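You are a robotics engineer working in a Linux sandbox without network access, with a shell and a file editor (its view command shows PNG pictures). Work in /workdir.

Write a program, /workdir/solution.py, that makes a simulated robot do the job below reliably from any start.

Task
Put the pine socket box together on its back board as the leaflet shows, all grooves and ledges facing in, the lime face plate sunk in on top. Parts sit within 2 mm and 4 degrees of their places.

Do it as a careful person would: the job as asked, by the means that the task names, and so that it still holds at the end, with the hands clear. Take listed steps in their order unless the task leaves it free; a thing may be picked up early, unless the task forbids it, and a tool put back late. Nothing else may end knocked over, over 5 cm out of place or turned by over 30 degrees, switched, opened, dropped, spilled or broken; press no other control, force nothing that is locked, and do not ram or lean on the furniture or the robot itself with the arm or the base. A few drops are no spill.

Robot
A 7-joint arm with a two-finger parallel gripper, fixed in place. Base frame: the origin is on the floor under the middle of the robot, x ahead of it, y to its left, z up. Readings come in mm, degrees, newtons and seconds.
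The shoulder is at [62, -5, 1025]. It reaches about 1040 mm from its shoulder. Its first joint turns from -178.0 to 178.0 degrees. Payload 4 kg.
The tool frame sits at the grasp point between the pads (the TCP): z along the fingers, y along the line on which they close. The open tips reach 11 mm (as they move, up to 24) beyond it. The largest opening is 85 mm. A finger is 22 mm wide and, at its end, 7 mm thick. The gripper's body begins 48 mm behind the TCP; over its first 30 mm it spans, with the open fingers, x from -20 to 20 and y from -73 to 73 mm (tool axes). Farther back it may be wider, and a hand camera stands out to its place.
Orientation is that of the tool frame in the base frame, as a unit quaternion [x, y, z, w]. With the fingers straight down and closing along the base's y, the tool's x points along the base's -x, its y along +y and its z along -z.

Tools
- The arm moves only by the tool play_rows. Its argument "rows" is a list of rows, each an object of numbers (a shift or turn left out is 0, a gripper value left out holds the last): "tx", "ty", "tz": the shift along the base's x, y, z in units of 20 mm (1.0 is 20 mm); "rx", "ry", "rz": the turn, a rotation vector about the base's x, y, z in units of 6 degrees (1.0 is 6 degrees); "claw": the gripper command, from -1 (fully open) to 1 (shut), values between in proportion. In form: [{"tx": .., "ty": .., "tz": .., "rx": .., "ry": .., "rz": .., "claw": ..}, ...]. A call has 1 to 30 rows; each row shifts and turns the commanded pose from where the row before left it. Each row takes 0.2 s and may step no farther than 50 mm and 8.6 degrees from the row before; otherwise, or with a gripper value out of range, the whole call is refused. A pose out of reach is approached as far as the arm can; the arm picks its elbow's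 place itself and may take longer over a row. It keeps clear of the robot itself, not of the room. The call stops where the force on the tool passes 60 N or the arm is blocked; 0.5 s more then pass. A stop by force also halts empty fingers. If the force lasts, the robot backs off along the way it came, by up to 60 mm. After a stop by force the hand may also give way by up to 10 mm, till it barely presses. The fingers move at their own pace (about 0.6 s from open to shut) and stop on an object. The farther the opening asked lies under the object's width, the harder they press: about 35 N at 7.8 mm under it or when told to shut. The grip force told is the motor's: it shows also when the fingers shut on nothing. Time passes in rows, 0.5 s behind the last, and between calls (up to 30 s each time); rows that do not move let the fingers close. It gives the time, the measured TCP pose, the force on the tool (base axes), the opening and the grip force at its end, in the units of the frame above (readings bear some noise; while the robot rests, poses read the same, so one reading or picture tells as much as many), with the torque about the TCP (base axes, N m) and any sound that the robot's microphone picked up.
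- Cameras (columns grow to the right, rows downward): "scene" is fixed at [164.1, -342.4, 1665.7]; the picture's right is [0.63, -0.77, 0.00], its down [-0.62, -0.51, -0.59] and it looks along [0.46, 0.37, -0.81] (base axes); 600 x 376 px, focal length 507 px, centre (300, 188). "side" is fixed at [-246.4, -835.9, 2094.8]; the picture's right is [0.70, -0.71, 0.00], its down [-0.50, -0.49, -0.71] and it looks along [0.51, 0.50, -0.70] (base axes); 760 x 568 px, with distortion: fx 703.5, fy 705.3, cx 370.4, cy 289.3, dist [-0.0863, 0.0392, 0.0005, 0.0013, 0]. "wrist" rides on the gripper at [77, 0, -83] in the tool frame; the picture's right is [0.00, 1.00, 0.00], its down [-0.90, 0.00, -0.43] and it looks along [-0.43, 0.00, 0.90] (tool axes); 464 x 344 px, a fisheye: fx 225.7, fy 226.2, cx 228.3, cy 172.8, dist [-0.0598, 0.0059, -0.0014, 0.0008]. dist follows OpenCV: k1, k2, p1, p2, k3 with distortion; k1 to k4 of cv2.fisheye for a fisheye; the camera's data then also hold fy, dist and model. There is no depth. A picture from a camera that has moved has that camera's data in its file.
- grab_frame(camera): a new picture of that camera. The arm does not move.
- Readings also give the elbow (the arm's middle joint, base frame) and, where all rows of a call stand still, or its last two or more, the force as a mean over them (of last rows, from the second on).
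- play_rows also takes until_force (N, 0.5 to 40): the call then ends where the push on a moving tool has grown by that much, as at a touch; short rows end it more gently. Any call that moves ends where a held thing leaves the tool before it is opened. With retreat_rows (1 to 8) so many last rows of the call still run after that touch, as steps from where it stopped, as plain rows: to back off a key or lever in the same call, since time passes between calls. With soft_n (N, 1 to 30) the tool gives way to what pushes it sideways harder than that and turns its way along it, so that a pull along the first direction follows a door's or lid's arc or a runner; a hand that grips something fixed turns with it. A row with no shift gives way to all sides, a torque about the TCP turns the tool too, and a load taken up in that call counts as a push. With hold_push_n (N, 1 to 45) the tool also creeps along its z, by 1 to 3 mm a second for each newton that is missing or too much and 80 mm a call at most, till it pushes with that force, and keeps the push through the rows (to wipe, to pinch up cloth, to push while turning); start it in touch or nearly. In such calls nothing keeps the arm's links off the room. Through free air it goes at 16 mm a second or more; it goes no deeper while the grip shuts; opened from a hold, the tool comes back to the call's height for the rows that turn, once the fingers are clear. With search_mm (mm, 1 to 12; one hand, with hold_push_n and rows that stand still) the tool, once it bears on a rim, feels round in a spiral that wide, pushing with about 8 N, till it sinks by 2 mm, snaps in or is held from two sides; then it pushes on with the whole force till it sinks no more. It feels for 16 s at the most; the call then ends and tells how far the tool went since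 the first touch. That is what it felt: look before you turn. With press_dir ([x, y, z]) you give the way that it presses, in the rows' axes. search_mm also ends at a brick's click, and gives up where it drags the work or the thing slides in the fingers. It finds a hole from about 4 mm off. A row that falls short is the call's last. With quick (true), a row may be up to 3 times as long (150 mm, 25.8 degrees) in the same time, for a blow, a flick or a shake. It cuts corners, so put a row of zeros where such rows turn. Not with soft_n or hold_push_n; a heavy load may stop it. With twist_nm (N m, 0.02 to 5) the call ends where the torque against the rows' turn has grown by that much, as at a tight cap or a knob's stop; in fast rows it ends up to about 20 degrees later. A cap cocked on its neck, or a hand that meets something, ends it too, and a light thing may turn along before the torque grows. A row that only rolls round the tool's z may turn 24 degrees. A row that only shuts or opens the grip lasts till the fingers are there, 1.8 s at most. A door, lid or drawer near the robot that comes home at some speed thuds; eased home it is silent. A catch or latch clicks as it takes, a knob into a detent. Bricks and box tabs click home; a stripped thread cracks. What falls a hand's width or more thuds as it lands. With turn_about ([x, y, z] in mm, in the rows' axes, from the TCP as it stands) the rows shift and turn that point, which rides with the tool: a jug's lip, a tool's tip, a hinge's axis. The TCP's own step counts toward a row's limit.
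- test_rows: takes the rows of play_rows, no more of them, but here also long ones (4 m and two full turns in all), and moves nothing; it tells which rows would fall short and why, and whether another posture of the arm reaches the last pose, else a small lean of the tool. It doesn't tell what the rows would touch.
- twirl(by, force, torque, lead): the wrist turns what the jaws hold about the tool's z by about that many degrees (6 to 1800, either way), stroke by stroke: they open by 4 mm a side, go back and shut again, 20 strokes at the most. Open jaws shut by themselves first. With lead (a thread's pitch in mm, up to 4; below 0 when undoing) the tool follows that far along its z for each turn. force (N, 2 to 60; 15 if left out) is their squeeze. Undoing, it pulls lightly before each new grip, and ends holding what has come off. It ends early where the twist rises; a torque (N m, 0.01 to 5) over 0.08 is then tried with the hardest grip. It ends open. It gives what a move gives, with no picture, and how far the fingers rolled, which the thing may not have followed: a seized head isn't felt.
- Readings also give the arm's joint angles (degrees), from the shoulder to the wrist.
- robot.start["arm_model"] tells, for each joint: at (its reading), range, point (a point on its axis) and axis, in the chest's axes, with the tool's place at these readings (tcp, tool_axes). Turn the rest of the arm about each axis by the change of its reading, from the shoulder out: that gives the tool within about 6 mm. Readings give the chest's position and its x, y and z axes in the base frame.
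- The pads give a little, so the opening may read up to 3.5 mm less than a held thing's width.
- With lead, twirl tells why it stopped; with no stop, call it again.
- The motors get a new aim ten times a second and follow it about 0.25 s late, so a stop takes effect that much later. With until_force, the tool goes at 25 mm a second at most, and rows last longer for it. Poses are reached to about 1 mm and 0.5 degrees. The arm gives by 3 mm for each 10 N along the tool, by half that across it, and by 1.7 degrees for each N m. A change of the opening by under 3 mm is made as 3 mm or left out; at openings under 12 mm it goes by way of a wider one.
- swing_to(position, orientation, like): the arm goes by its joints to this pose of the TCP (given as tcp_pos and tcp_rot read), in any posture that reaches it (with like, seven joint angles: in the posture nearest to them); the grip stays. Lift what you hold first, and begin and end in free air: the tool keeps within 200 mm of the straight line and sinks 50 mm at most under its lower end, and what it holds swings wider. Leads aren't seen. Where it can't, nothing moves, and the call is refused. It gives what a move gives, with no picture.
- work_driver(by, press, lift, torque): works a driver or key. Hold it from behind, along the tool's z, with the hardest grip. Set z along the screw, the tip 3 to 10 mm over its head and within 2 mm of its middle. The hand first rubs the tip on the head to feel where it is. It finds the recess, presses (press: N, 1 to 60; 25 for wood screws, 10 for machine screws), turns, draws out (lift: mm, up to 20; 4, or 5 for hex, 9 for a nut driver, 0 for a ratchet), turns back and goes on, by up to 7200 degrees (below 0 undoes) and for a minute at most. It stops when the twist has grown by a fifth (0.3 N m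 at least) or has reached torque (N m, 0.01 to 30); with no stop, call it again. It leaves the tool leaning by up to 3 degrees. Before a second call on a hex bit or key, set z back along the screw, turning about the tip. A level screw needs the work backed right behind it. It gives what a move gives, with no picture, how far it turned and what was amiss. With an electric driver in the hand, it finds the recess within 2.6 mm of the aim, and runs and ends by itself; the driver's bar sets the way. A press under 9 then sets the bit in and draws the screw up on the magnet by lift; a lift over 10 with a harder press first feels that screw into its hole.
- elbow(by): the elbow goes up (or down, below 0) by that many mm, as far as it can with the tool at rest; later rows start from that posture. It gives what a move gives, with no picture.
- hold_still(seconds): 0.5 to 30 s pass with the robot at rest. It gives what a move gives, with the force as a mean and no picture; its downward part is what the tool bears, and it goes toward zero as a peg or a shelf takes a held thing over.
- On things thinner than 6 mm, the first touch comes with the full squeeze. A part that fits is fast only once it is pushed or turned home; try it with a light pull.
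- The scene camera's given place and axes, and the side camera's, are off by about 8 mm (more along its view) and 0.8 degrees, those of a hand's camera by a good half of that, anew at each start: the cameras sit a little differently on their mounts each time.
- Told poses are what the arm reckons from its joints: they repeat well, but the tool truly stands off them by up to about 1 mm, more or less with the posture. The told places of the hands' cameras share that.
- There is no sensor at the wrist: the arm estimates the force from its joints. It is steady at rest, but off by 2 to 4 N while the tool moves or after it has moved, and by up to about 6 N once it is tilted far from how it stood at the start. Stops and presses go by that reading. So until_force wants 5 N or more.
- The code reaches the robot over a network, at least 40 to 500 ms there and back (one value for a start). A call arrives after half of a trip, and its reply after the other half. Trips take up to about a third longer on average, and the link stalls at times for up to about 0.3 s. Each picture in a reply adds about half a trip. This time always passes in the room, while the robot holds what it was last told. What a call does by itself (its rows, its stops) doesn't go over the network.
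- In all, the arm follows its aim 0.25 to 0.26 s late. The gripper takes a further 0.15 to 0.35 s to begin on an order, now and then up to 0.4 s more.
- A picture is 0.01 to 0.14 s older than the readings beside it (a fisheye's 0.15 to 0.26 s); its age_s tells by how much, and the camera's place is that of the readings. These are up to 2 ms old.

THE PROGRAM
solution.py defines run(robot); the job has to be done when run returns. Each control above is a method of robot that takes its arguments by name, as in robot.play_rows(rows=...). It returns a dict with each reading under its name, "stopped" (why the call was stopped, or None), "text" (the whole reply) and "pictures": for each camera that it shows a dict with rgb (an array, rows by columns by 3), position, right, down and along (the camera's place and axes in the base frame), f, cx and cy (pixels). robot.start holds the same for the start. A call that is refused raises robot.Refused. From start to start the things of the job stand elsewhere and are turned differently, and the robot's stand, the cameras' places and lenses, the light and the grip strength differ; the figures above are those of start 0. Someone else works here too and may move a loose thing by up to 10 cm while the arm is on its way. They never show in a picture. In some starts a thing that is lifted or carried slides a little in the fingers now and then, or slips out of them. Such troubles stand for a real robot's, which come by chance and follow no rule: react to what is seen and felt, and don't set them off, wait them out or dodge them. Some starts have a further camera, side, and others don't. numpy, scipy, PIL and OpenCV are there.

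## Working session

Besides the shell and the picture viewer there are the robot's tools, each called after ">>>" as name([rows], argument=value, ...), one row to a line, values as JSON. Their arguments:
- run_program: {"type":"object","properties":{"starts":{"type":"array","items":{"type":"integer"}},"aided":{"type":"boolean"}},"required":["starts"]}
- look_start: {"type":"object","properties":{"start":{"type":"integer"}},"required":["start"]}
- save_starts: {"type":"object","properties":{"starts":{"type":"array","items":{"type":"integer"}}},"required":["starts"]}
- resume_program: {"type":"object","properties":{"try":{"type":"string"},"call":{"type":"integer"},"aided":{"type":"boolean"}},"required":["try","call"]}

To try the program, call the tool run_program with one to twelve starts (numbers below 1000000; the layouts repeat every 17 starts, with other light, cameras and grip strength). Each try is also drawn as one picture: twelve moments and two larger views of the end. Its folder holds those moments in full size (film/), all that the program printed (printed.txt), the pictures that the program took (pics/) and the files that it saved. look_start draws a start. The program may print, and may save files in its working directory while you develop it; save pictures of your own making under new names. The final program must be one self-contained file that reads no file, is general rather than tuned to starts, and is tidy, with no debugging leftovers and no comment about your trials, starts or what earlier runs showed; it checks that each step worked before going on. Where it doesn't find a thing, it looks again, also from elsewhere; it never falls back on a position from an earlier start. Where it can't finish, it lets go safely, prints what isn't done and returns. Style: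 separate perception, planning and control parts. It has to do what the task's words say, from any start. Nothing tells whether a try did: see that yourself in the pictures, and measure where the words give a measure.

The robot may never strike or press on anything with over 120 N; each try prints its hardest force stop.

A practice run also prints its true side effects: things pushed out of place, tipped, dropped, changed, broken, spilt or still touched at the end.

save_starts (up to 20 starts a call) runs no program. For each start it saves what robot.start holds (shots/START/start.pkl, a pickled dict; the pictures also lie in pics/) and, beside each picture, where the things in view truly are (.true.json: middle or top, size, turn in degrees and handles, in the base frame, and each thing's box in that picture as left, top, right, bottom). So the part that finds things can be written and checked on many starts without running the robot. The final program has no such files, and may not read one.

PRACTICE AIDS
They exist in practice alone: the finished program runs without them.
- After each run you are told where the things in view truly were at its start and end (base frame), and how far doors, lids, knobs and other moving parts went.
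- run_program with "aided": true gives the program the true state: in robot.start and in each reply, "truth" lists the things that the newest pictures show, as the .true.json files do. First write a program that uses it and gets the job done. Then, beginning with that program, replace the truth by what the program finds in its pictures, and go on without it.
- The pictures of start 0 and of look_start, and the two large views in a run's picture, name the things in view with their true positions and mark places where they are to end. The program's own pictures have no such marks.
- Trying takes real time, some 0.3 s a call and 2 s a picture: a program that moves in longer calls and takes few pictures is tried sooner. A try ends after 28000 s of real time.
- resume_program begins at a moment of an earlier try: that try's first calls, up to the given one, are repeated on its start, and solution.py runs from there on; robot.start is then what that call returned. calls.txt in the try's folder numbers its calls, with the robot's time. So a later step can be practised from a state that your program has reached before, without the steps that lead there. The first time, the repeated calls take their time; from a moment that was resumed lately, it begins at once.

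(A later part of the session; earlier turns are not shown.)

>>> run_program(starts=[82,83,84,85,86,87,88,89,90], aided=false)

```text
start 82: the program ran to its end; ended at 2066 s after 1059 calls; force stops 0; side effects: none; picture: runs/029_start82/film.png
truly, at the start (base frame, mm): dowel middle [497.0, 50.0, 759.0], turned -100.0 degrees; dowel middle [490.0, 10.0, 759.0], turned -100.0 degrees; dowel middle [483.0, -29.0, 759.0], turned -100.0 degrees; dowel middle [476.0, -69.0, 759.0], turned -100.0 degrees; long side middle [532.0, -187.0, 760.0], turned -18.0 degrees; end piece middle [445.0, 351.0, 760.0], turned -139.0 degrees; long side middle [574.0, -298.0, 760.0], turned -27.0 degrees; end piece middle [450.0, 130.0, 760.0], turned -24.0 degrees; lime face plate middle [547.0, 332.0, 754.0], turned -73.0 degrees; clip-in switch middle [455.0, -402.0, 750.0], turned -93.0 degrees; clip-in blank middle [550.0, -402.0, 748.0], turned -86.0 degrees; clip-in switch middle [360.0, -402.0, 750.0], turned -85.0 degrees; clip-in switch middle [455.0, -467.0, 750.0], turned -96.0 degrees; clip-in switch middle [550.0, -467.0, 750.0], turned -90.0 degrees; clip-in switch middle [360.0, -467.0, 750.0], turned -87.0 degrees; dowel block middle [486.0, -10.0, 746.0], turned -100.0 degrees
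truly, at the end (base frame, mm): dowel middle [654.0, -35.0, 761.0], turned 15.0 degrees; dowel middle [654.0, 85.0, 761.0], turned 150.0 degrees; dowel middle [588.0, -35.0, 761.0], turned -15.0 degrees; dowel middle [587.0, 84.0, 761.0], turned -163.0 degrees; long side middle [654.0, 25.0, 775.0], turned -89.0 degrees; end piece middle [622.0, -68.0, 775.0], turned -89.0 degrees; long side middle [588.0, 24.0, 775.0], turned 90.0 degrees; end piece middle [620.0, 117.0, 775.0], turned 91.0 degrees; lime face plate middle [533.0, 397.0, 751.0], turned -76.0 degrees; plate rest middle [547.0, 329.0, 746.0], turned -76.0 degrees; socket box leaflet middle [731.0, 385.0, 873.0], turned -90.0 degrees; red tape gun middle [458.0, 702.0, 769.0], turned 5.0 degrees; back board middle [621.0, 25.0, 749.0], turned -90.0 degrees; dowel block middle [486.0, -10.0, 746.0], turned -100.0 degrees
truly, parts that move: brown carton right top flap turns from 90 (shut) to 0 (open) degrees: -0 at the start, -0 to -0 on the way, -0 at the end; brown carton right wall turns from 90 (shut) to 0 (open) degrees: 2 at the start, 2 to 2 on the way, 2 at the end; brown carton back top flap turns from 90 (shut) to 0 (open) degrees: 0 at the start, 0 to 0 on the way, 0 at the end
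Trying again: the fingers missed the face plate.
Trying again: the fingers missed the face plate.
Trying again: the fingers missed the face plate.
Trying again: the fingers missed the face plate.
Trying again: the fingers missed the face plate.
Trying again: the fingers missed the face plate.
Trying again: the fingers missed the face plate.
Trying again: the fingers missed the face plate.
Trying again: the fingers missed the face plate.
Trying again: the fingers missed the face plate.
Trying again: the fingers missed the face plate.
Trying again: the fingers missed the face plate.
Trying again: the fingers missed the face plate.
Not finished: there were too many setbacks. Not mounted: 1 x face plate.

start 83: the program ran to its end; ended at 1172 s after 561 calls; force stops 0; side effects: none; picture: runs/029_start83/film.png
truly, at the start (base frame, mm): dowel middle [481.0, -125.0, 759.0], turned -74.0 degrees; dowel middle [492.0, -164.0, 759.0], turned -74.0 degrees; dowel middle [503.0, -202.0, 759.0], turned -74.0 degrees; dowel middle [514.0, -241.0, 759.0], turned -74.0 degrees; long side middle [669.0, -329.0, 760.0], turned -5.0 degrees; end piece middle [502.0, 79.0, 760.0], turned -8.0 degrees; long side middle [517.0, -409.0, 760.0], turned -20.0 degrees; end piece middle [463.0, 170.0, 760.0], turned -59.0 degrees; lime face plate middle [545.0, 270.0, 754.0], turned -92.0 degrees; plate rest middle [545.0, 270.0, 746.0], turned -92.0 degrees; socket box leaflet middle [710.0, 231.0, 873.0], turned -94.0 degrees
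truly, at the end (base frame, mm): dowel middle [652.0, -186.0, 761.0], turned 75.0 degrees; dowel middle [653.0, -66.0, 761.0], turned 135.0 degrees; dowel middle [586.0, -185.0, 761.0], turned 135.0 degrees; dowel middle [586.0, -65.0, 761.0], turned -149.0 degrees; long side middle [652.0, -126.0, 775.0], turned -91.0 degrees; end piece middle [621.0, -33.0, 775.0], turned 89.0 degrees; long side middle [586.0, -125.0, 775.0], turned 90.0 degrees; end piece middle [619.0, -218.0, 775.0], turned -91.0 degrees; lime face plate middle [619.0, -125.0, 794.0], turned 89.0 degrees; back board middle [619.0, -126.0, 749.0], turned -90.0 degrees; dowel block middle [497.0, -183.0, 746.0], turned -74.0 degrees; socket box leaflet middle [710.0, 231.0, 873.0], turned -94.0 degrees; plate rest middle [545.0, 270.0, 746.0], turned -92.0 degrees
truly, parts that move: brown carton right top flap turns from 90 (shut) to 0 (open) degrees: -0 at the start, -0 to -0 on the way, -0 at the end
Trying again: the dowel has left the fingers.
Trying again: the face plate has left the fingers.

start 84: the program ran to its end; ended at 848 s after 452 calls; force stops 0; side effects: none; picture: runs/029_start84/film.png
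truly, at the start (base frame, mm): dowel middle [492.0, -10.0, 759.0], turned -79.0 degrees; dowel middle [500.0, -49.0, 759.0], turned -79.0 degrees; dowel middle [507.0, -88.0, 759.0], turned -79.0 degrees; dowel middle [515.0, -127.0, 759.0], turned -79.0 degrees; long side middle [608.0, -199.0, 760.0], turned 177.0 degrees; end piece middle [577.0, 100.0, 760.0], turned -175.0 degrees; long side middle [633.0, -318.0, 760.0], turned 28.0 degrees; end piece middle [584.0, -25.0, 760.0], turned -155.0 degrees; lime face plate middle [603.0, 273.0, 754.0], turned -81.0 degrees; dowel block middle [503.0, -68.0, 746.0], turned -79.0 degrees; back board middle [670.0, -25.0, 749.0], turned -90.0 degrees; plate rest middle [603.0, 273.0, 746.0], turned -81.0 degrees
truly, at the end (base frame, mm): dowel middle [703.0, -84.0, 761.0], turned 15.0 degrees; dowel middle [703.0, 36.0, 761.0], turned 135.0 degrees; dowel middle [637.0, -84.0, 761.0], turned -41.0 degrees; dowel middle [637.0, 36.0, 761.0], turned -165.0 degrees; long side middle [637.0, -24.0, 775.0], turned 90.0 degrees; end piece middle [670.0, 68.0, 775.0], turned 90.0 degrees; long side middle [703.0, -24.0, 775.0], turned -90.0 degrees; end piece middle [671.0, -116.0, 775.0], turned -90.0 degrees; lime face plate middle [671.0, -24.0, 794.0], turned -90.0 degrees; back board middle [670.0, -25.0, 749.0], turned -90.0 degrees; dowel block middle [503.0, -68.0, 746.0], turned -79.0 degrees; plate rest middle [603.0, 273.0, 746.0], turned -81.0 degrees; socket box leaflet middle [781.0, 335.0, 873.0], turned -90.0 degrees
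truly, parts that move: brown carton right top flap turns from 90 (shut) to 0 (open) degrees: -0 at the start, -0 to -0 on the way, -0 at the end

start 85: the program ran to its end; ended at 905 s after 504 calls; force stops 0; side effects: none; picture: runs/029_start85/film.png
truly, at the start (base frame, mm): dowel middle [511.0, 25.0, 759.0], turned -95.0 degrees; dowel middle [507.0, -15.0, 759.0], turned -95.0 degrees; dowel middle [504.0, -55.0, 759.0], turned -95.0 degrees; dowel middle [501.0, -95.0, 759.0], turned -95.0 degrees; long side middle [597.0, -190.0, 760.0], turned 166.0 degrees; end piece middle [495.0, 217.0, 760.0], turned 52.0 degrees; long side middle [692.0, -267.0, 760.0], turned 7.0 degrees; end piece middle [647.0, 363.0, 760.0], turned -159.0 degrees; lime face plate middle [580.0, 345.0, 754.0], turned -90.0 degrees; plate rest middle [580.0, 345.0, 746.0], turned -90.0 degrees; socket box leaflet middle [781.0, 335.0, 873.0], turned -90.0 degrees
truly, at the end (base frame, mm): dowel middle [704.0, -85.0, 761.0], turned 45.0 degrees; dowel middle [704.0, 35.0, 761.0], turned 149.0 degrees; dowel middle [638.0, -85.0, 761.0], turned -45.0 degrees; dowel middle [637.0, 35.0, 761.0], turned -135.0 degrees; long side middle [704.0, -25.0, 775.0], turned -90.0 degrees; end piece middle [671.0, 67.0, 775.0], turned 90.0 degrees; long side middle [637.0, -25.0, 775.0], turned 90.0 degrees; end piece middle [671.0, -117.0, 775.0], turned -90.0 degrees; lime face plate middle [671.0, -26.0, 794.0], turned -90.0 degrees; back board middle [671.0, -26.0, 749.0], turned -90.0 degrees; dowel block middle [506.0, -35.0, 746.0], turned -95.0 degrees; socket box leaflet middle [781.0, 335.0, 873.0], turned -90.0 degrees; plate rest middle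 [580.0, 345.0, 746.0], turned -90.0 degrees
truly, parts that move: brown carton right top flap turns from 90 (shut) to 0 (open) degrees: -0 at the start, -0 to -0 on the way, -0 at the end

start 86: the program ran to its end; ended at 876 s after 447 calls; force stops 0; side effects: none; picture: runs/029_start86/film.png
truly, at the start (base frame, mm): dowel middle [453.0, 77.0, 759.0], turned -92.0 degrees; dowel middle [451.0, 37.0, 759.0], turned -92.0 degrees; dowel middle [450.0, -3.0, 759.0], turned -92.0 degrees; dowel middle [448.0, -43.0, 759.0], turned -92.0 degrees; long side middle [593.0, -226.0, 760.0], turned 12.0 degrees; end piece middle [393.0, 166.0, 760.0], turned 29.0 degrees; long side middle [567.0, -343.0, 760.0], turned 146.0 degrees; end piece middle [388.0, -84.0, 760.0], turned 163.0 degrees; lime face plate middle [435.0, 366.0, 754.0], turned -90.0 degrees; clip-in switch middle [310.0, -452.0, 750.0], turned -85.0 degrees; clip-in switch middle [405.0, -452.0, 750.0], turned -93.0 degrees; clip-in switch middle [310.0, -517.0, 750.0], turned -87.0 degrees; clip-in blank middle [500.0, -452.0, 748.0], turned -86.0 degrees; clip-in switch middle [405.0, -517.0, 750.0], turned -96.0 degrees; clip-in switch middle [500.0, -517.0, 750.0], turned -90.0 degrees
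truly, at the end (base frame, mm): dowel middle [603.0, -84.0, 761.0], turned 14.0 degrees; dowel middle [603.0, 36.0, 761.0], turned 137.0 degrees; dowel middle [537.0, -84.0, 761.0], turned -46.0 degrees; dowel middle [537.0, 36.0, 761.0], turned -162.0 degrees; long side middle [536.0, -24.0, 775.0], turned 90.0 degrees; end piece middle [571.0, -116.0, 775.0], turned -90.0 degrees; long side middle [604.0, -24.0, 775.0], turned -90.0 degrees; end piece middle [571.0, 68.0, 775.0], turned 90.0 degrees; lime face plate middle [571.0, -24.0, 794.0], turned -90.0 degrees; back board middle [570.0, -24.0, 749.0], turned -90.0 degrees; dowel block middle [450.0, 18.0, 746.0], turned -92.0 degrees; socket box leaflet middle [681.0, 335.0, 873.0], turned -90.0 degrees
truly, parts that move: brown carton right top flap turns from 90 (shut) to 0 (open) degrees: -0 at the start, -0 to -0 on the way, -0 at the end

start 87: the program ran to its end; ended at 820 s after 458 calls; force stops 0; side effects: none; picture: runs/029_start87/film.png
truly, at the start (base frame, mm): dowel middle [542.0, 108.0, 759.0], turned -74.0 degrees; long side middle [714.0, -152.0, 760.0], turned -166.0 degrees; end piece middle [568.0, 185.0, 760.0], turned -106.0 degrees; long side middle [692.0, -288.0, 760.0], turned 172.0 degrees; end piece middle [699.0, 375.0, 760.0], turned 4.0 degrees; lime face plate middle [572.0, 335.0, 754.0], turned -88.0 degrees; dowel block middle [558.0, 51.0, 746.0], turned -74.0 degrees; back board middle [720.0, 25.0, 749.0], turned -90.0 degrees; clip-in switch middle [555.0, -402.0, 750.0], turned -93.0 degrees; clip-in switch middle [460.0, -402.0, 750.0], turned -85.0 degrees; clip-in blank middle [650.0, -402.0, 748.0], turned -86.0 degrees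; clip-in switch middle [555.0, -467.0, 750.0], turned -96.0 degrees; clip-in switch middle [460.0, -467.0, 750.0], turned -87.0 degrees
truly, at the end (base frame, mm): long side middle [688.0, 23.0, 775.0], turned 91.0 degrees; end piece middle [720.0, 116.0, 775.0], turned 90.0 degrees; long side middle [754.0, 24.0, 775.0], turned -89.0 degrees; end piece middle [723.0, -69.0, 775.0], turned -90.0 degrees; lime face plate middle [721.0, 24.0, 794.0], turned -89.0 degrees; back board middle [721.0, 24.0, 749.0], turned -90.0 degrees; dowel block middle [558.0, 51.0, 746.0], turned -74.0 degrees; plate rest middle [572.0, 335.0, 746.0], turned -88.0 degrees; socket box leaflet middle [831.0, 385.0, 873.0], turned -90.0 degrees

start 88: the program ran to its end; ended at 775 s after 449 calls; force stops 0; side effects: none; picture: runs/029_start88/film.png
truly, at the start (base frame, mm): dowel middle [518.0, 193.0, 759.0], turned -100.0 degrees; dowel middle [511.0, 153.0, 759.0], turned -100.0 degrees; dowel middle [504.0, 114.0, 759.0], turned -100.0 degrees; dowel middle [497.0, 75.0, 759.0], turned -100.0 degrees; long side middle [618.0, -107.0, 760.0], turned -3.0 degrees; end piece middle [448.0, 215.0, 760.0], turned 170.0 degrees; long side middle [706.0, -168.0, 760.0], turned 177.0 degrees; end piece middle [460.0, -30.0, 760.0], turned 118.0 degrees; lime face plate middle [515.0, 503.0, 754.0], turned -62.0 degrees; dowel block middle [508.0, 134.0, 746.0], turned -100.0 degrees; plate rest middle [515.0, 503.0, 746.0], turned -62.0 degrees; back board middle [620.0, 125.0, 749.0], turned -90.0 degrees; socket box leaflet middle [710.0, 487.0, 873.0], turned -94.0 degrees
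truly, at the end (base frame, mm): dowel middle [655.0, 65.0, 761.0], turned 15.0 degrees; dowel middle [654.0, 185.0, 761.0], turned 145.0 degrees; dowel middle [588.0, 65.0, 761.0], turned -15.0 degrees; dowel middle [588.0, 185.0, 761.0], turned 152.0 degrees; long side middle [655.0, 125.0, 775.0], turned -90.0 degrees; end piece middle [622.0, 33.0, 775.0], turned -90.0 degrees; long side middle [588.0, 125.0, 775.0], turned 90.0 degrees; end piece middle [620.0, 217.0, 775.0], turned 90.0 degrees; lime face plate middle [622.0, 126.0, 794.0], turned -90.0 degrees; back board middle [621.0, 125.0, 749.0], turned -90.0 degrees; dowel block middle [508.0, 133.0, 746.0], turned -100.0 degrees; socket box leaflet middle [710.0, 487.0, 873.0], turned -94.0 degrees; plate rest middle [515.0, 503.0, 746.0], turned -62.0 degrees

start 89: the program ran to its end; ended at 1088 s after 540 calls; force stops 0; side effects: none; picture: runs/029_start89/film.png
truly, at the start (base frame, mm): dowel middle [564.0, 114.0, 759.0], turned -90.0 degrees; dowel middle [564.0, 74.0, 759.0], turned -90.0 degrees; dowel middle [565.0, 34.0, 759.0], turned -90.0 degrees; dowel middle [565.0, -6.0, 759.0], turned -90.0 degrees; long side middle [654.0, -169.0, 760.0], turned -15.0 degrees; end piece middle [494.0, -58.0, 760.0], turned -7.0 degrees; long side middle [719.0, -242.0, 760.0], turned 2.0 degrees; end piece middle [489.0, 304.0, 760.0], turned -1.0 degrees; lime face plate middle [579.0, 376.0, 754.0], turned -84.0 degrees; clip-in switch middle [505.0, -402.0, 750.0], turned -93.0 degrees; clip-in switch middle [410.0, -402.0, 750.0], turned -85.0 degrees; clip-in blank middle [600.0, -402.0, 748.0], turned -86.0 degrees; clip-in switch middle [505.0, -467.0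, 750.0], turned -96.0 degrees; clip-in switch middle [410.0, -467.0, 750.0], turned -87.0 degrees; clip-in switch middle [600.0, -467.0, 750.0], turned -90.0 degrees; blue fuse middle [380.0, -605.0, 753.0], turned -82.0 degrees
truly, at the end (base frame, mm): dowel middle [704.0, -34.0, 761.0], turned 15.0 degrees; dowel middle [704.0, 86.0, 761.0], turned 135.0 degrees; dowel middle [638.0, -33.0, 761.0], turned -46.0 degrees; dowel middle [638.0, 87.0, 761.0], turned -165.0 degrees; long side middle [704.0, 26.0, 775.0], turned -90.0 degrees; end piece middle [672.0, 119.0, 775.0], turned 89.0 degrees; long side middle [638.0, 27.0, 775.0], turned 89.0 degrees; end piece middle [671.0, -66.0, 775.0], turned -90.0 degrees; lime face plate middle [672.0, 26.0, 794.0], turned -91.0 degrees; back board middle [671.0, 26.0, 749.0], turned -90.0 degrees; dowel block middle [564.0, 55.0, 746.0], turned -89.0 degrees; socket box leaflet middle [780.0, 374.0, 873.0], turned -93.0 degrees; plate rest middle [579.0, 376.0, 746.0], turned -84.0 degrees
truly, parts that move: brown carton right top flap turns from 90 (shut) to 0 (open) degrees: -0 at the start, -0 to -0 on the way, -0 at the end

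start 90: the program ran to its end; ended at 853 s after 471 calls; force stops 0; side effects: none; picture: runs/029_start90/film.png
truly, at the start (base frame, mm): long side middle [726.0, -209.0, 760.0], turned -153.0 degrees; end piece middle [528.0, 348.0, 760.0], turned 174.0 degrees; long side middle [652.0, -333.0, 760.0], turned -170.0 degrees; end piece middle [606.0, 87.0, 760.0], turned 85.0 degrees; lime face plate middle [615.0, 267.0, 754.0], turned -100.0 degrees; dowel block middle [593.0, -36.0, 746.0], turned -112.0 degrees; back board middle [720.0, -25.0, 749.0], turned -90.0 degrees; plate rest middle [615.0, 267.0, 746.0], turned -100.0 degrees
truly, at the end (base frame, mm): long side middle [688.0, -25.0, 775.0], turned 90.0 degrees; end piece middle [722.0, -117.0, 775.0], turned -90.0 degrees; long side middle [755.0, -25.0, 775.0], turned -90.0 degrees; end piece middle [722.0, 68.0, 775.0], turned 90.0 degrees; lime face plate middle [721.0, -24.0, 794.0], turned -90.0 degrees; back board middle [721.0, -25.0, 749.0], turned -90.0 degrees; dowel block middle [593.0, -36.0, 746.0], turned -112.0 degrees; plate rest middle [615.0, 267.0, 746.0], turned -100.0 degrees; socket box leaflet middle [826.0, 341.0, 873.0], turned -90.0 degrees
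truly, parts that move: brown carton right top flap turns from 90 (shut) to 0 (open) degrees: -0 at the start, -0 to -0 on the way, -0 at the end
```

View /workdir/runs/029_start82/film.png

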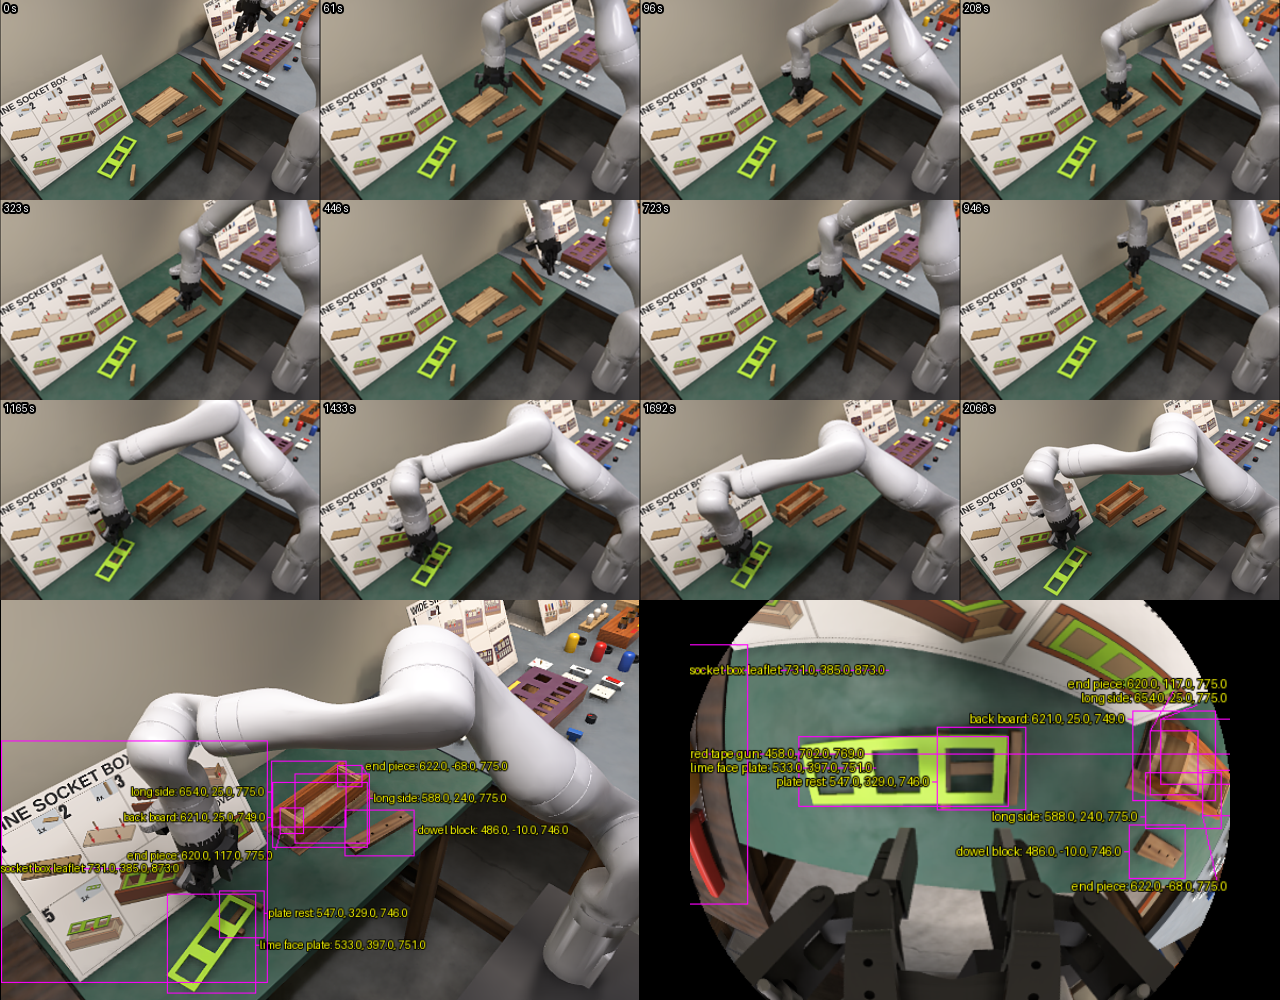

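```bash
cd /workdir; ls runs/029_start82 runs/029_start82/film; ls runs/029_start82/pics | wc -l; ls runs/029_start82/pics | tail -5; head -5 runs/029_start82/calls.txt; sed -n 395,520p runs/029_start82/calls.txt | cut -c1-150
```

```text
runs/029_start82:
calls.txt
film
film.png
pics
printed.txt
solution.py

runs/029_start82/film:
00_0s.png
01_61s.png
02_96s.png
03_208s.png
04_323s.png
05_446s.png
06_723s.png
07_946s.png
08_1165s.png
09_1433s.png
10_1692s.png
11_2066s.png
474
981_wrist.png
984_wrist.json
984_wrist.png
996_wrist.json
996_wrist.png
1 1.0 s play_rows
2 3.5 s play_rows
3 5.7 s play_rows
4 8.1 s play_rows
5 10.5 s play_rows
395 754.4 s play_rows
396 755.4 s play_rows
397 757.0 s hold_still
398 757.1 s grab_frame
399 760.6 s play_rows
400 763.6 s play_rows
401 765.1 s elbow
402 766.7 s hold_still
403 766.8 s grab_frame
404 768.4 s play_rows
405 770.0 s hold_still
406 770.1 s grab_frame
407 771.5 s play_rows
408 772.6 s hold_still
409 773.4 s play_rows
410 776.0 s play_rows
411 779.7 s play_rows
412 780.6 s play_rows
413 781.8 s play_rows
414 783.2 s play_rows
415 786.1 s play_rows
416 788.3 s play_rows
417 789.9 s hold_still
418 790.0 s grab_frame
419 792.9 s play_rows
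420 794.5 s hold_still
421 794.6 s grab_frame
422 797.1 s play_rows
423 798.8 s hold_still
424 798.9 s grab_frame
425 801.1 s play_rows
426 802.7 s hold_still
427 802.8 s grab_frame
428 807.8 s play_rows
429 810.8 s play_rows
430 812.4 s hold_still
431 812.5 s grab_frame
432 817.7 s play_rows
433 819.3 s hold_still
434 819.4 s grab_frame
435 824.5 s play_rows
436 826.1 s play_rows
437 826.9 s play_rows
438 828.1 s hold_still
439 829.0 s play_rows
440 830.5 s play_rows
441 832.1 s play_rows
442 833.1 s play_rows
443 834.7 s hold_still
444 834.8 s grab_frame
445 839.3 s play_rows
446 842.9 s play_rows
447 846.4 s play_rows
448 847.6 s elbow
449 849.2 s hold_still
450 849.3 s grab_frame
451 850.8 s play_rows
452 852.4 s hold_still
453 852.5 s grab_frame
454 853.8 s play_rows
455 854.9 s hold_still
456 855.7 s play_rows
457 858.1 s play_rows
458 860.7 s play_rows
459 863.2 s play_rows
460 864.0 s play_rows
461 865.5 s play_rows
462 866.9 s play_rows
463 870.1 s play_rows
464 872.9 s play_rows
465 874.5 s hold_still
466 874.6 s grab_frame
467 877.5 s play_rows
468 879.1 s hold_still
469 879.2 s grab_frame
470 881.8 s play_rows
471 883.5 s hold_still
472 883.6 s grab_frame
473 885.8 s play_rows
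474 887.4 s hold_still
475 887.5 s grab_frame
476 891.5 s play_rows
477 894.0 s play_rows
478 895.2 s elbow
479 896.8 s hold_still
480 896.9 s grab_frame
481 899.5 s play_rows
482 901.2 s hold_still
483 901.3 s grab_frame
484 906.4 s play_rows
485 908.0 s hold_still
486 908.1 s grab_frame
487 911.6 s play_rows
488 912.8 s elbow
489 914.4 s hold_still
490 914.5 s grab_frame
491 919.0 s play_rows
492 920.6 s hold_still
493 920.8 s grab_frame
494 922.4 s play_rows
495 924.0 s hold_still
496 924.1 s grab_frame
497 925.6 s play_rows
498 927.2 s play_rows
499 928.0 s play_rows
500 929.2 s hold_still
501 930.0 s play_rows
502 931.4 s play_rows
503 933.0 s play_rows
504 934.1 s play_rows
505 935.7 s hold_still
506 935.8 s grab_frame
507 938.7 s play_rows
508 941.3 s play_rows
509 943.9 s play_rows
510 945.5 s hold_still
511 945.6 s grab_frame
512 947.0 s play_rows
513 948.7 s hold_still
514 948.8 s grab_frame
515 950.1 s play_rows
516 951.2 s hold_still
517 952.0 s play_rows
518 954.6 s play_rows
519 960.6 s play_rows
520 961.5 s play_rows
```

```bash
cd /workdir && ls runs/029_start82/pics | grep png | sort -n | awk -F_ '$1>520' | tr '\n' ' ' | sed 's/_wrist.png//g'; cat dev/mont.py | head -20; sed -n 520,620p runs/029_start82/calls.txt | tr '\n' ';' | sed 's/ s play_rows/p/g; s/ s hold_still/h/g; s/ s grab_frame/G/g'
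```

```text
522 528 531 534 538 541 544 554 560 563 574 577 582 585 596 600 603 614 617 620 623 628 631 642 645 648 663 666 669 672 675 678 681 684 688 691 703 706 709 712 715 718 722 725 728 731 745 748 752 755 758 761 765 768 771 774 789 792 795 798 801 804 807 810 814 817 829 832 835 838 841 844 847 850 854 857 869 872 875 878 881 884 888 891 895 898 910 913 916 919 922 925 928 931 935 938 950 954 958 961 964 967 970 974 981 984 996 1000 1003 1006 1009 1012 1016 1019 1022 1026 1038 1042 1046 1049 1052 1055 1058 1062 1067 1070 1083 1086 1090 1093 1096 1099 1102 1106 1111 1114 import sys,cv2,numpy as np
out=sys.argv[1]; cols=int(sys.argv[2]); sc=float(sys.argv[3])
ims=[]
for f in sys.argv[4:]:
    im=cv2.imread(f); im=cv2.resize(im,None,fx=sc,fy=sc,interpolation=cv2.INTER_CUBIC if sc>1 else cv2.INTER_AREA)
    cv2.putText(im,f.split('/')[-1][:-4],(5,20),0,0.6,(0,255,255),2); ims.append(im)
H=max(i.shape[0] for i in ims); W=max(i.shape[1] for i in ims)
ims=[cv2.copyMakeBorder(i,0,H-i.shape[0],0,W-i.shape[1],0) for i in ims]
while len(ims)%cols: ims.append(ims[0]*0)
cv2.imwrite(out,np.vstack([np.hstack(ims[i:i+cols]) for i in range(0,len(ims),cols)]))
520 961.5p;521 962.8p;522 964.2p;523 967.6p;524 969.2h;525 969.3G;526 972.1p;527 973.8h;528 973.9G;529 978.0p;530 980.4p;531 981.6 s elbow;532 983.2h;533 983.4G;534 985.1p;535 986.8h;536 986.9G;537 988.4p;538 990.2p;539 991.0p;540 992.1h;541 993.0p;542 994.2p;543 995.8p;544 996.8p;545 998.4h;546 998.5G;547 1001.3p;548 1003.8p;549 1005.4h;550 1005.5G;551 1007.0p;552 1008.6h;553 1008.8G;554 1010.1p;555 1011.2h;556 1012.0p;557 1014.6p;558 1020.8p;559 1021.7p;560 1022.9p;561 1024.3p;562 1027.5p;563 1029.1h;564 1029.2G;565 1032.2p;566 1033.8h;567 1033.9G;568 1036.9p;569 1038.5h;570 1038.7G;571 1040.9p;572 1042.5h;573 1042.6G;574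 1046.1p;575 1048.3p;576 1049.9h;577 1050.0G;578 1053.8p;579 1055.5h;580 1055.6G;581 1057.9p;582 1059.5p;583 1060.3p;584 1061.4h;585 1062.4p;586 1063.8p;587 1065.2p;588 1069.2p;589 1070.4p;590 1072.0h;591 1072.1G;592 1075.0p;593 1076.6h;594 1076.7G;595 1079.8p;596 1081.4h;597 1081.5G;598 1084.4p;599 1086.0p;600 1086.8p;601 1087.9h;602 1088.8p;603 1091.0p;604 1091.8p;605 1093.0p;606 1094.4p;607 1098.4p;608 1100.1p;609 1102.0p;610 1103.6h;611 1103.7G;612 1105.9p;613 1107.5h;614 1107.7G;615 1111.0p;616 1112.6h;617 1112.8G;618 1115.1p;619 1116.8h;620 1116.9G;
```

```bash
cd /workdir/runs/029_start82/pics && python3 /workdir/dev/mont.py /workdir/tmp/a.png 3 1.0 $(for n in 600 603 614 617 620 623 628 631 642 645 648 663; do echo ${n}_wrist.png; done); cat 600_wrist.json | head -c 800
```

```text
{"position": [683.6, 122.7, 962.4], "right": [0.0114, -0.9997, 0.0207], "down": [-0.952, -0.0046, 0.3063], "along": [-0.3062, -0.0232, -0.9518], "f": 225.7, "cx": 228.3, "cy": 172.8, "fy": 226.2, "dist": [-0.0598, 0.0059, -0.0014, 0.0008], "model": "fisheye", "age_s": 0.222}
```

View /workdir/tmp/a.png

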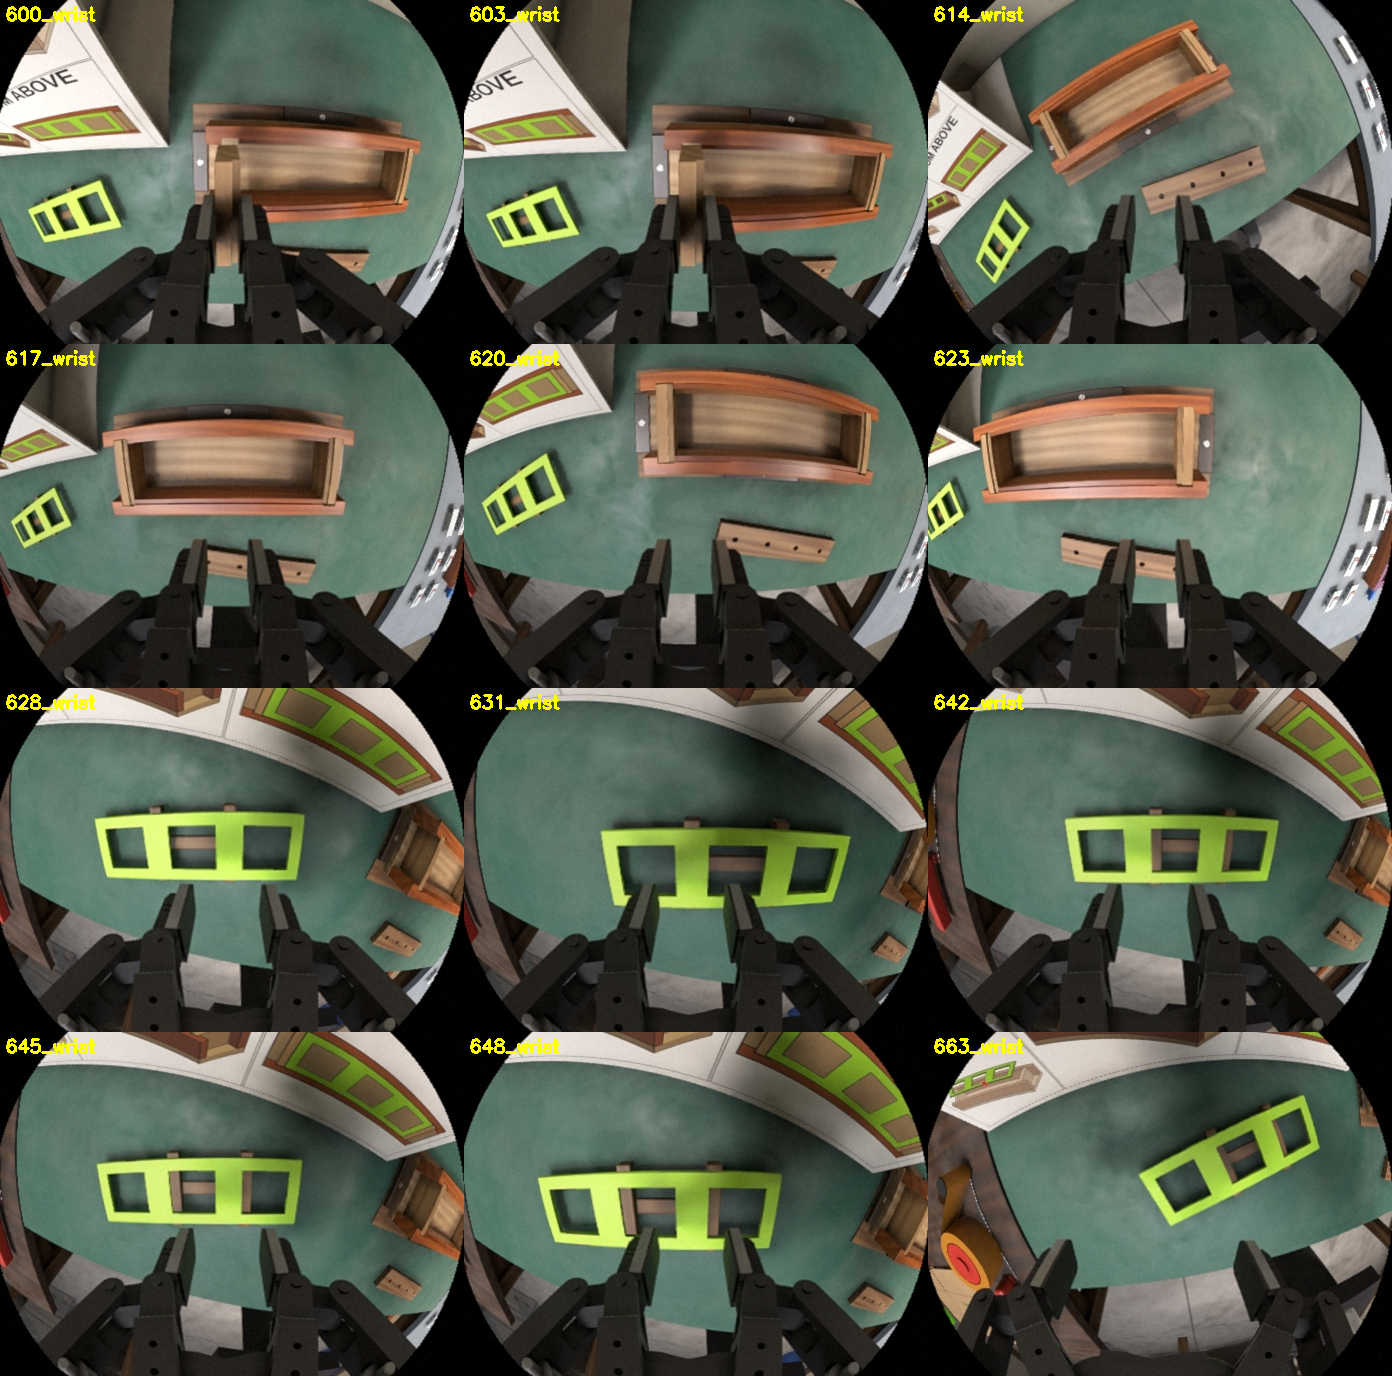

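```bash
cd /workdir && cp solution.py tmp/clean_029.py && for f in runs/02[5-8]*/log.txt; do echo $f $(awk '/MOUNT face/{p=1} p' $f | grep -o 'gap=[0-9.]*' | tr '\n' ' ' | sed 's/gap=//g'); done; cat > solution.py <<'E'
def run(robot):
    s = robot.start
    print(s['text'])
    r = robot.hold_still(seconds=1.0); print(r['text'])
    import cv2
    r = robot.grab_frame(camera='wrist'); cv2.imwrite('a.png', r['pictures']['wrist']['rgb'][:, :, ::-1])
E
```

```text
runs/027_start69/log.txt 36.1 21.3 21.3
runs/027_start70/log.txt 35.5 21.2 21.2
runs/027_start71/log.txt 36.0 21.1 21.1
runs/027_start72/log.txt 35.5 21.1 21.1
runs/027_start73/log.txt 35.6 21.3 21.3
runs/027_start74/log.txt 36.0 21.1 21.1
runs/027_start75/log.txt 35.6 0.0 35.6 21.3 21.3
runs/027_start76/log.txt 36.0 21.1 21.1
runs/028_start69/log.txt 36.1 21.3 21.3
runs/028_start72/log.txt 35.5 21.1 21.1
runs/028_start75/log.txt 35.6 21.3 21.3
runs/028_start77/log.txt 36.1 21.3 21.3 21.3 21.3 21.3 21.3 21.3 21.3
runs/028_start78/log.txt 35.7 21.3 21.3
runs/028_start79/log.txt 35.7 21.3 21.3
runs/028_start80/log.txt 36.0 21.1 21.1
runs/028_start81/log.txt 36.0 21.2 21.2
```

>>> resume_program(try="029_start82", call=586, aided=true)

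```text
start 82: the program ran to its end; ended at 1066 s after 2 calls; force stops 0; side effects: bx face is still touched; picture: runs/030_start82/film.png
truly, at the start (base frame, mm): dowel middle [497.0, 50.0, 759.0], turned -100.0 degrees; dowel middle [490.0, 10.0, 759.0], turned -100.0 degrees; dowel middle [483.0, -29.0, 759.0], turned -100.0 degrees; dowel middle [476.0, -69.0, 759.0], turned -100.0 degrees; long side middle [532.0, -187.0, 760.0], turned -18.0 degrees; end piece middle [445.0, 351.0, 760.0], turned -139.0 degrees; long side middle [574.0, -298.0, 760.0], turned -27.0 degrees; end piece middle [450.0, 130.0, 760.0], turned -24.0 degrees; lime face plate middle [547.0, 332.0, 754.0], turned -73.0 degrees; clip-in switch middle [455.0, -402.0, 750.0], turned -93.0 degrees; clip-in blank middle [550.0, -402.0, 748.0], turned -86.0 degrees; clip-in switch middle [360.0, -402.0, 750.0], turned -85.0 degrees; clip-in switch middle [455.0, -467.0, 750.0], turned -96.0 degrees; clip-in switch middle [550.0, -467.0, 750.0], turned -90.0 degrees; clip-in switch middle [360.0, -467.0, 750.0], turned -87.0 degrees; dowel block middle [486.0, -10.0, 746.0], turned -100.0 degrees
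truly, at the end (base frame, mm): dowel middle [654.0, -35.0, 761.0], turned 15.0 degrees; dowel middle [654.0, 85.0, 761.0], turned 150.0 degrees; dowel middle [588.0, -35.0, 761.0], turned -15.0 degrees; dowel middle [587.0, 84.0, 761.0], turned -163.0 degrees; long side middle [654.0, 25.0, 775.0], turned -89.0 degrees; end piece middle [622.0, -68.0, 775.0], turned -89.0 degrees; long side middle [588.0, 24.0, 775.0], turned 90.0 degrees; end piece middle [620.0, 117.0, 775.0], turned 91.0 degrees; lime face plate middle [547.0, 334.0, 754.0], turned -72.0 degrees; plate rest middle [547.0, 332.0, 746.0], turned -73.0 degrees; socket box leaflet middle [731.0, 385.0, 873.0], turned -90.0 degrees; back board middle [621.0, 25.0, 749.0], turned -90.0 degrees; red tape gun middle [458.0, 702.0, 769.0], turned 5.0 degrees; dowel block middle [486.0, -10.0, 746.0], turned -100.0 degrees
time_s: 1063.8
tcp_pos: [538.7, 361.0, 779.9]
tcp_rot: [0.989, 0.15, -0.002, 0.001]
wrist_force: [0.0, 1.3, 0.5]
mean force: [0.04, 0.69, 0.01]
torque: [-0.31, -0.1, -0.03]
finger_gap: 0.0
grasp_force: 26.2
joint angles: [30.6, 55.5, -12.9, 69.9, 12.8, 56.1, -27.9]
elbow: [360.9, 171.1, 1264.3]
joints allow a turn about the tool's z of: [190.0, -230.0]
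chest position: [0.1, -0.2, 1024.8]
chest axes: [[1.0, 0.0, 0.0], [0.0, 1.0, 0.0], [0.0, 0.0, 1.0]]
time_s: 1065.4
tcp_pos: [538.7, 361.0, 779.9]
tcp_rot: [0.989, 0.15, -0.002, 0.001]
wrist_force: [-0.1, 1.2, 0.4]
mean force: [0.02, 1.36, 0.41]
torque: [-0.29, -0.11, -0.03]
finger_gap: 0.0
grasp_force: 23.0
joint angles: [30.6, 55.5, -12.9, 69.9, 12.8, 56.1, -27.9]
elbow: [360.9, 171.1, 1264.3]
chest position: [0.1, -0.2, 1024.8]
chest axes: [[1.0, 0.0, 0.0], [0.0, 1.0, 0.0], [0.0, 0.0, 1.0]]
```

```bash
cd /workdir && grep -h FELT runs/0*/log.txt | awk '{printf "%s/%s  ", $2, $4}'; echo; sed -n 1,80p runs/029_start82/calls.txt | tr '\n' ';' | sed 's/ s play_rows/p/g; s/ s hold_still/h/g; s/ s grab_frame/G/g'; echo; sed -n 1,80p runs/029_start84/calls.txt | tr '\n' ';' | sed 's/ s play_rows/p/g; s/ s hold_still/h/g; s/ s grab_frame/G/g'; grep -h "^survey" runs/02[78]*/log.txt | cut -c1-120
```

```text
755.00/754.58  754.40/753.99  754.30/753.76  754.70/754.59  753.80/754.05  754.60/753.91  754.80/754.29  755.00/755.27  754.10/754.85  754.10/754.24  754.60/753.63  754.30/754.59  754.50/754.56  754.60/753.56  754.50/754.25  754.00/752.97  755.80/756.04  754.40/754.28  754.50/754.57  754.30/753.73  754.60/753.98  753.50/752.47  754.80/754.64  754.50/755.24  754.50/754.59  754.50/754.28  754.40/754.16  753.50/752.15  754.50/754.60  754.40/754.09  754.00/755.05  754.80/755.34  754.30/755.24  754.60/755.01  759.86/759.86  753.90/755.60  754.00/753.99  754.80/754.50  754.80/751.64  754.60/755.42  754.50/754.90  754.10/752.95  754.30/754.88  754.60/755.92  754.80/755.22  754.50/754.74  754.60/752.22  754.20/754.91  754.50/755.22  754.50/754.53  754.50/754.70  754.20/756.63  754.30/754.40  754.50/754.85  
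1 1.0p;2 3.5p;3 5.7p;4 8.1p;5 10.5p;6 11.8 s elbow;7 13.4h;8 13.5G;9 15.2p;10 16.8h;11 16.9G;12 18.6p;13 20.2h;14 20.3G;15 22.8p;16 24.4h;17 24.5G;18 26.2p;19 27.8h;20 27.9G;21 50.8p;22 54.2p;23 55.9h;24 56.0G;25 59.2p;26 60.8h;27 60.9G;28 64.3p;29 66.0h;30 66.1G;31 68.7p;32 71.2p;33 72.4 s elbow;34 74.0h;35 74.1G;36 77.7p;37 79.2 s elbow;38 80.8h;39 81.0G;40 83.2p;41 84.8h;42 84.9G;43 89.5p;44 92.2p;45 96.2p;46 98.2p;47 99.8p;48 116.1p;49 118.3p;50 119.9h;51 120.0G;52 122.5p;53 124.1h;54 124.2G;55 127.3p;56 129.4 s elbow;57 131.0h;58 131.1G;59 133.5p;60 135.1h;61 135.2G;62 138.0p;63 139.7h;64 139.8G;65 173.6p;66 176.7p;67 178.3h;68 178.4G;69 180.8p;70 182.4h;71 182.5G;72 184.8p;73 186.4p;74 187.2p;75 188.3h;76 189.2p;77 190.6p;78 192.2p;79 193.2p;80 196.8p;
1 1.1p;2 3.6p;3 6.3 s elbow;4 8.8p;5 9.7p;6 11.6p;7 18.8 s swing_to;8 22.2p;9 23.9h;10 24.1G;11 26.8p;12 28.5h;13 28.7G;14 30.5p;15 32.1h;16 32.3G;17 34.1p;18 35.8h;19 35.9G;20 37.7p;21 39.4h;22 39.5G;23 61.6p;24 65.1p;25 66.8h;26 67.0G;27 70.2p;28 71.9h;29 72.1G;30 75.3p;31 76.8 s elbow;32 79.5p;33 80.8 s elbow;34 82.5h;35 82.7G;36 86.4p;37 88.1h;38 88.2G;39 91.9p;40 93.6h;41 93.8G;42 96.1p;43 97.8h;44 97.9G;45 102.6p;46 105.3p;47 108.7p;48 110.8p;49 112.5p;50 128.6p;51 130.9p;52 132.5h;53 132.7G;54 135.2p;55 136.9h;56 137.1G;57 140.0p;58 142.2 s elbow;59 143.9h;60 144.1G;61 146.6p;62 148.3h;63 148.4G;64 151.2p;65 152.8h;66 153.0G;67 187.2p;68 190.3p;69 191.9h;70 192.1G;71 194.7p;72 196.3h;73 196.5G;74 198.5p;75 200.2p;76 201.1p;77 202.2h;78 203.1p;79 204.4p;80 206.1p;survey [570.23 -24.9  754.8   89.98   0.    -0.01] [ 0.47  4.98 -5.82  0.06  0.33 -0.19] [('dowel block', array([451.,  
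survey [720.24  24.03 754.6   89.97   0.04  -0.01] [-1.85 -2.11 -1.11  0.13 -0.01 -0.08] [('dowel block', array([558.,  
survey [619.85 125.15 754.5   90.16   0.02  -0.01] [ 2.1  -1.25 -8.22  0.25  0.05 -0.87] [('dowel block', array([507., 1
survey [669.29  25.27 754.1   89.99   0.02   0.  ] [ 2.3   3.74 -0.85  0.17  0.03 -0.18] [('dowel block', array([563.,  
survey [719.44 -24.88 754.3   90.1    0.01  -0.02] [-0.16 -2.49  1.    0.23  0.2   0.  ] [('dowel block', array([593., -
survey [ 720.39 -124.38  754.6    90.05    0.01   -0.02] [-5.12 -2.32  8.14  0.39  0.12 -0.06] [('dowel block', array([ 
survey [670.33 -74.54 754.8   90.09   0.04  -0.06] [ 0.17  4.58  5.28 -0.03 -0.1  -0.22] [('dowel block', array([531., -
survey [ 619.83 -124.89  754.5    89.92    0.04   -0.01] [  2.07   2.64 -15.3   -0.22  -0.03   0.14] [('dowel block', ar
survey [570.26 -24.94 754.6   89.99   0.01  -0.01] [ 0.24  4.88 -5.63  0.06  0.4  -0.17] [('dowel block', array([450.,  
survey [669.33  25.38 754.2   90.12   0.03   0.  ] [ 2.25  3.62 -1.1   0.14  0.06 -0.29] [('dowel block', array([564.,  
survey [670.33 -74.51 754.5   90.08   0.03  -0.06] [ 0.01  4.5   5.48 -0.   -0.07 -0.19] [('dowel block', array([531., -
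survey [720.26 -74.27 754.5   90.14   0.01  -0.02] [ 0.21 -3.88 -4.15 -0.32 -0.38 -1.05] [('dowel block', array([595.,  
survey [719.93  75.4  754.5   89.97  -0.03  -0.01] [-0.01 -1.69 -5.02 -0.07  0.55  0.1 ] [('dowel block', array([583.,  
survey [569.66 -75.98 754.2   89.83   0.04  -0.01] [-0.41  5.26  3.78  0.16  0.18 -0.23] [('dowel block', array([444., -
survey [ 669.74 -124.73  754.3    90.1     0.01   -0.01] [-1.03  5.44  3.64  0.44  0.29 -0.02] [('dowel block', array([5
survey [719.95 -74.72 754.5   90.01   0.03  -0.07] [-1.26 -3.34 -0.66 -0.51 -0.03 -0.08] [('dowel block', array([565., -
```

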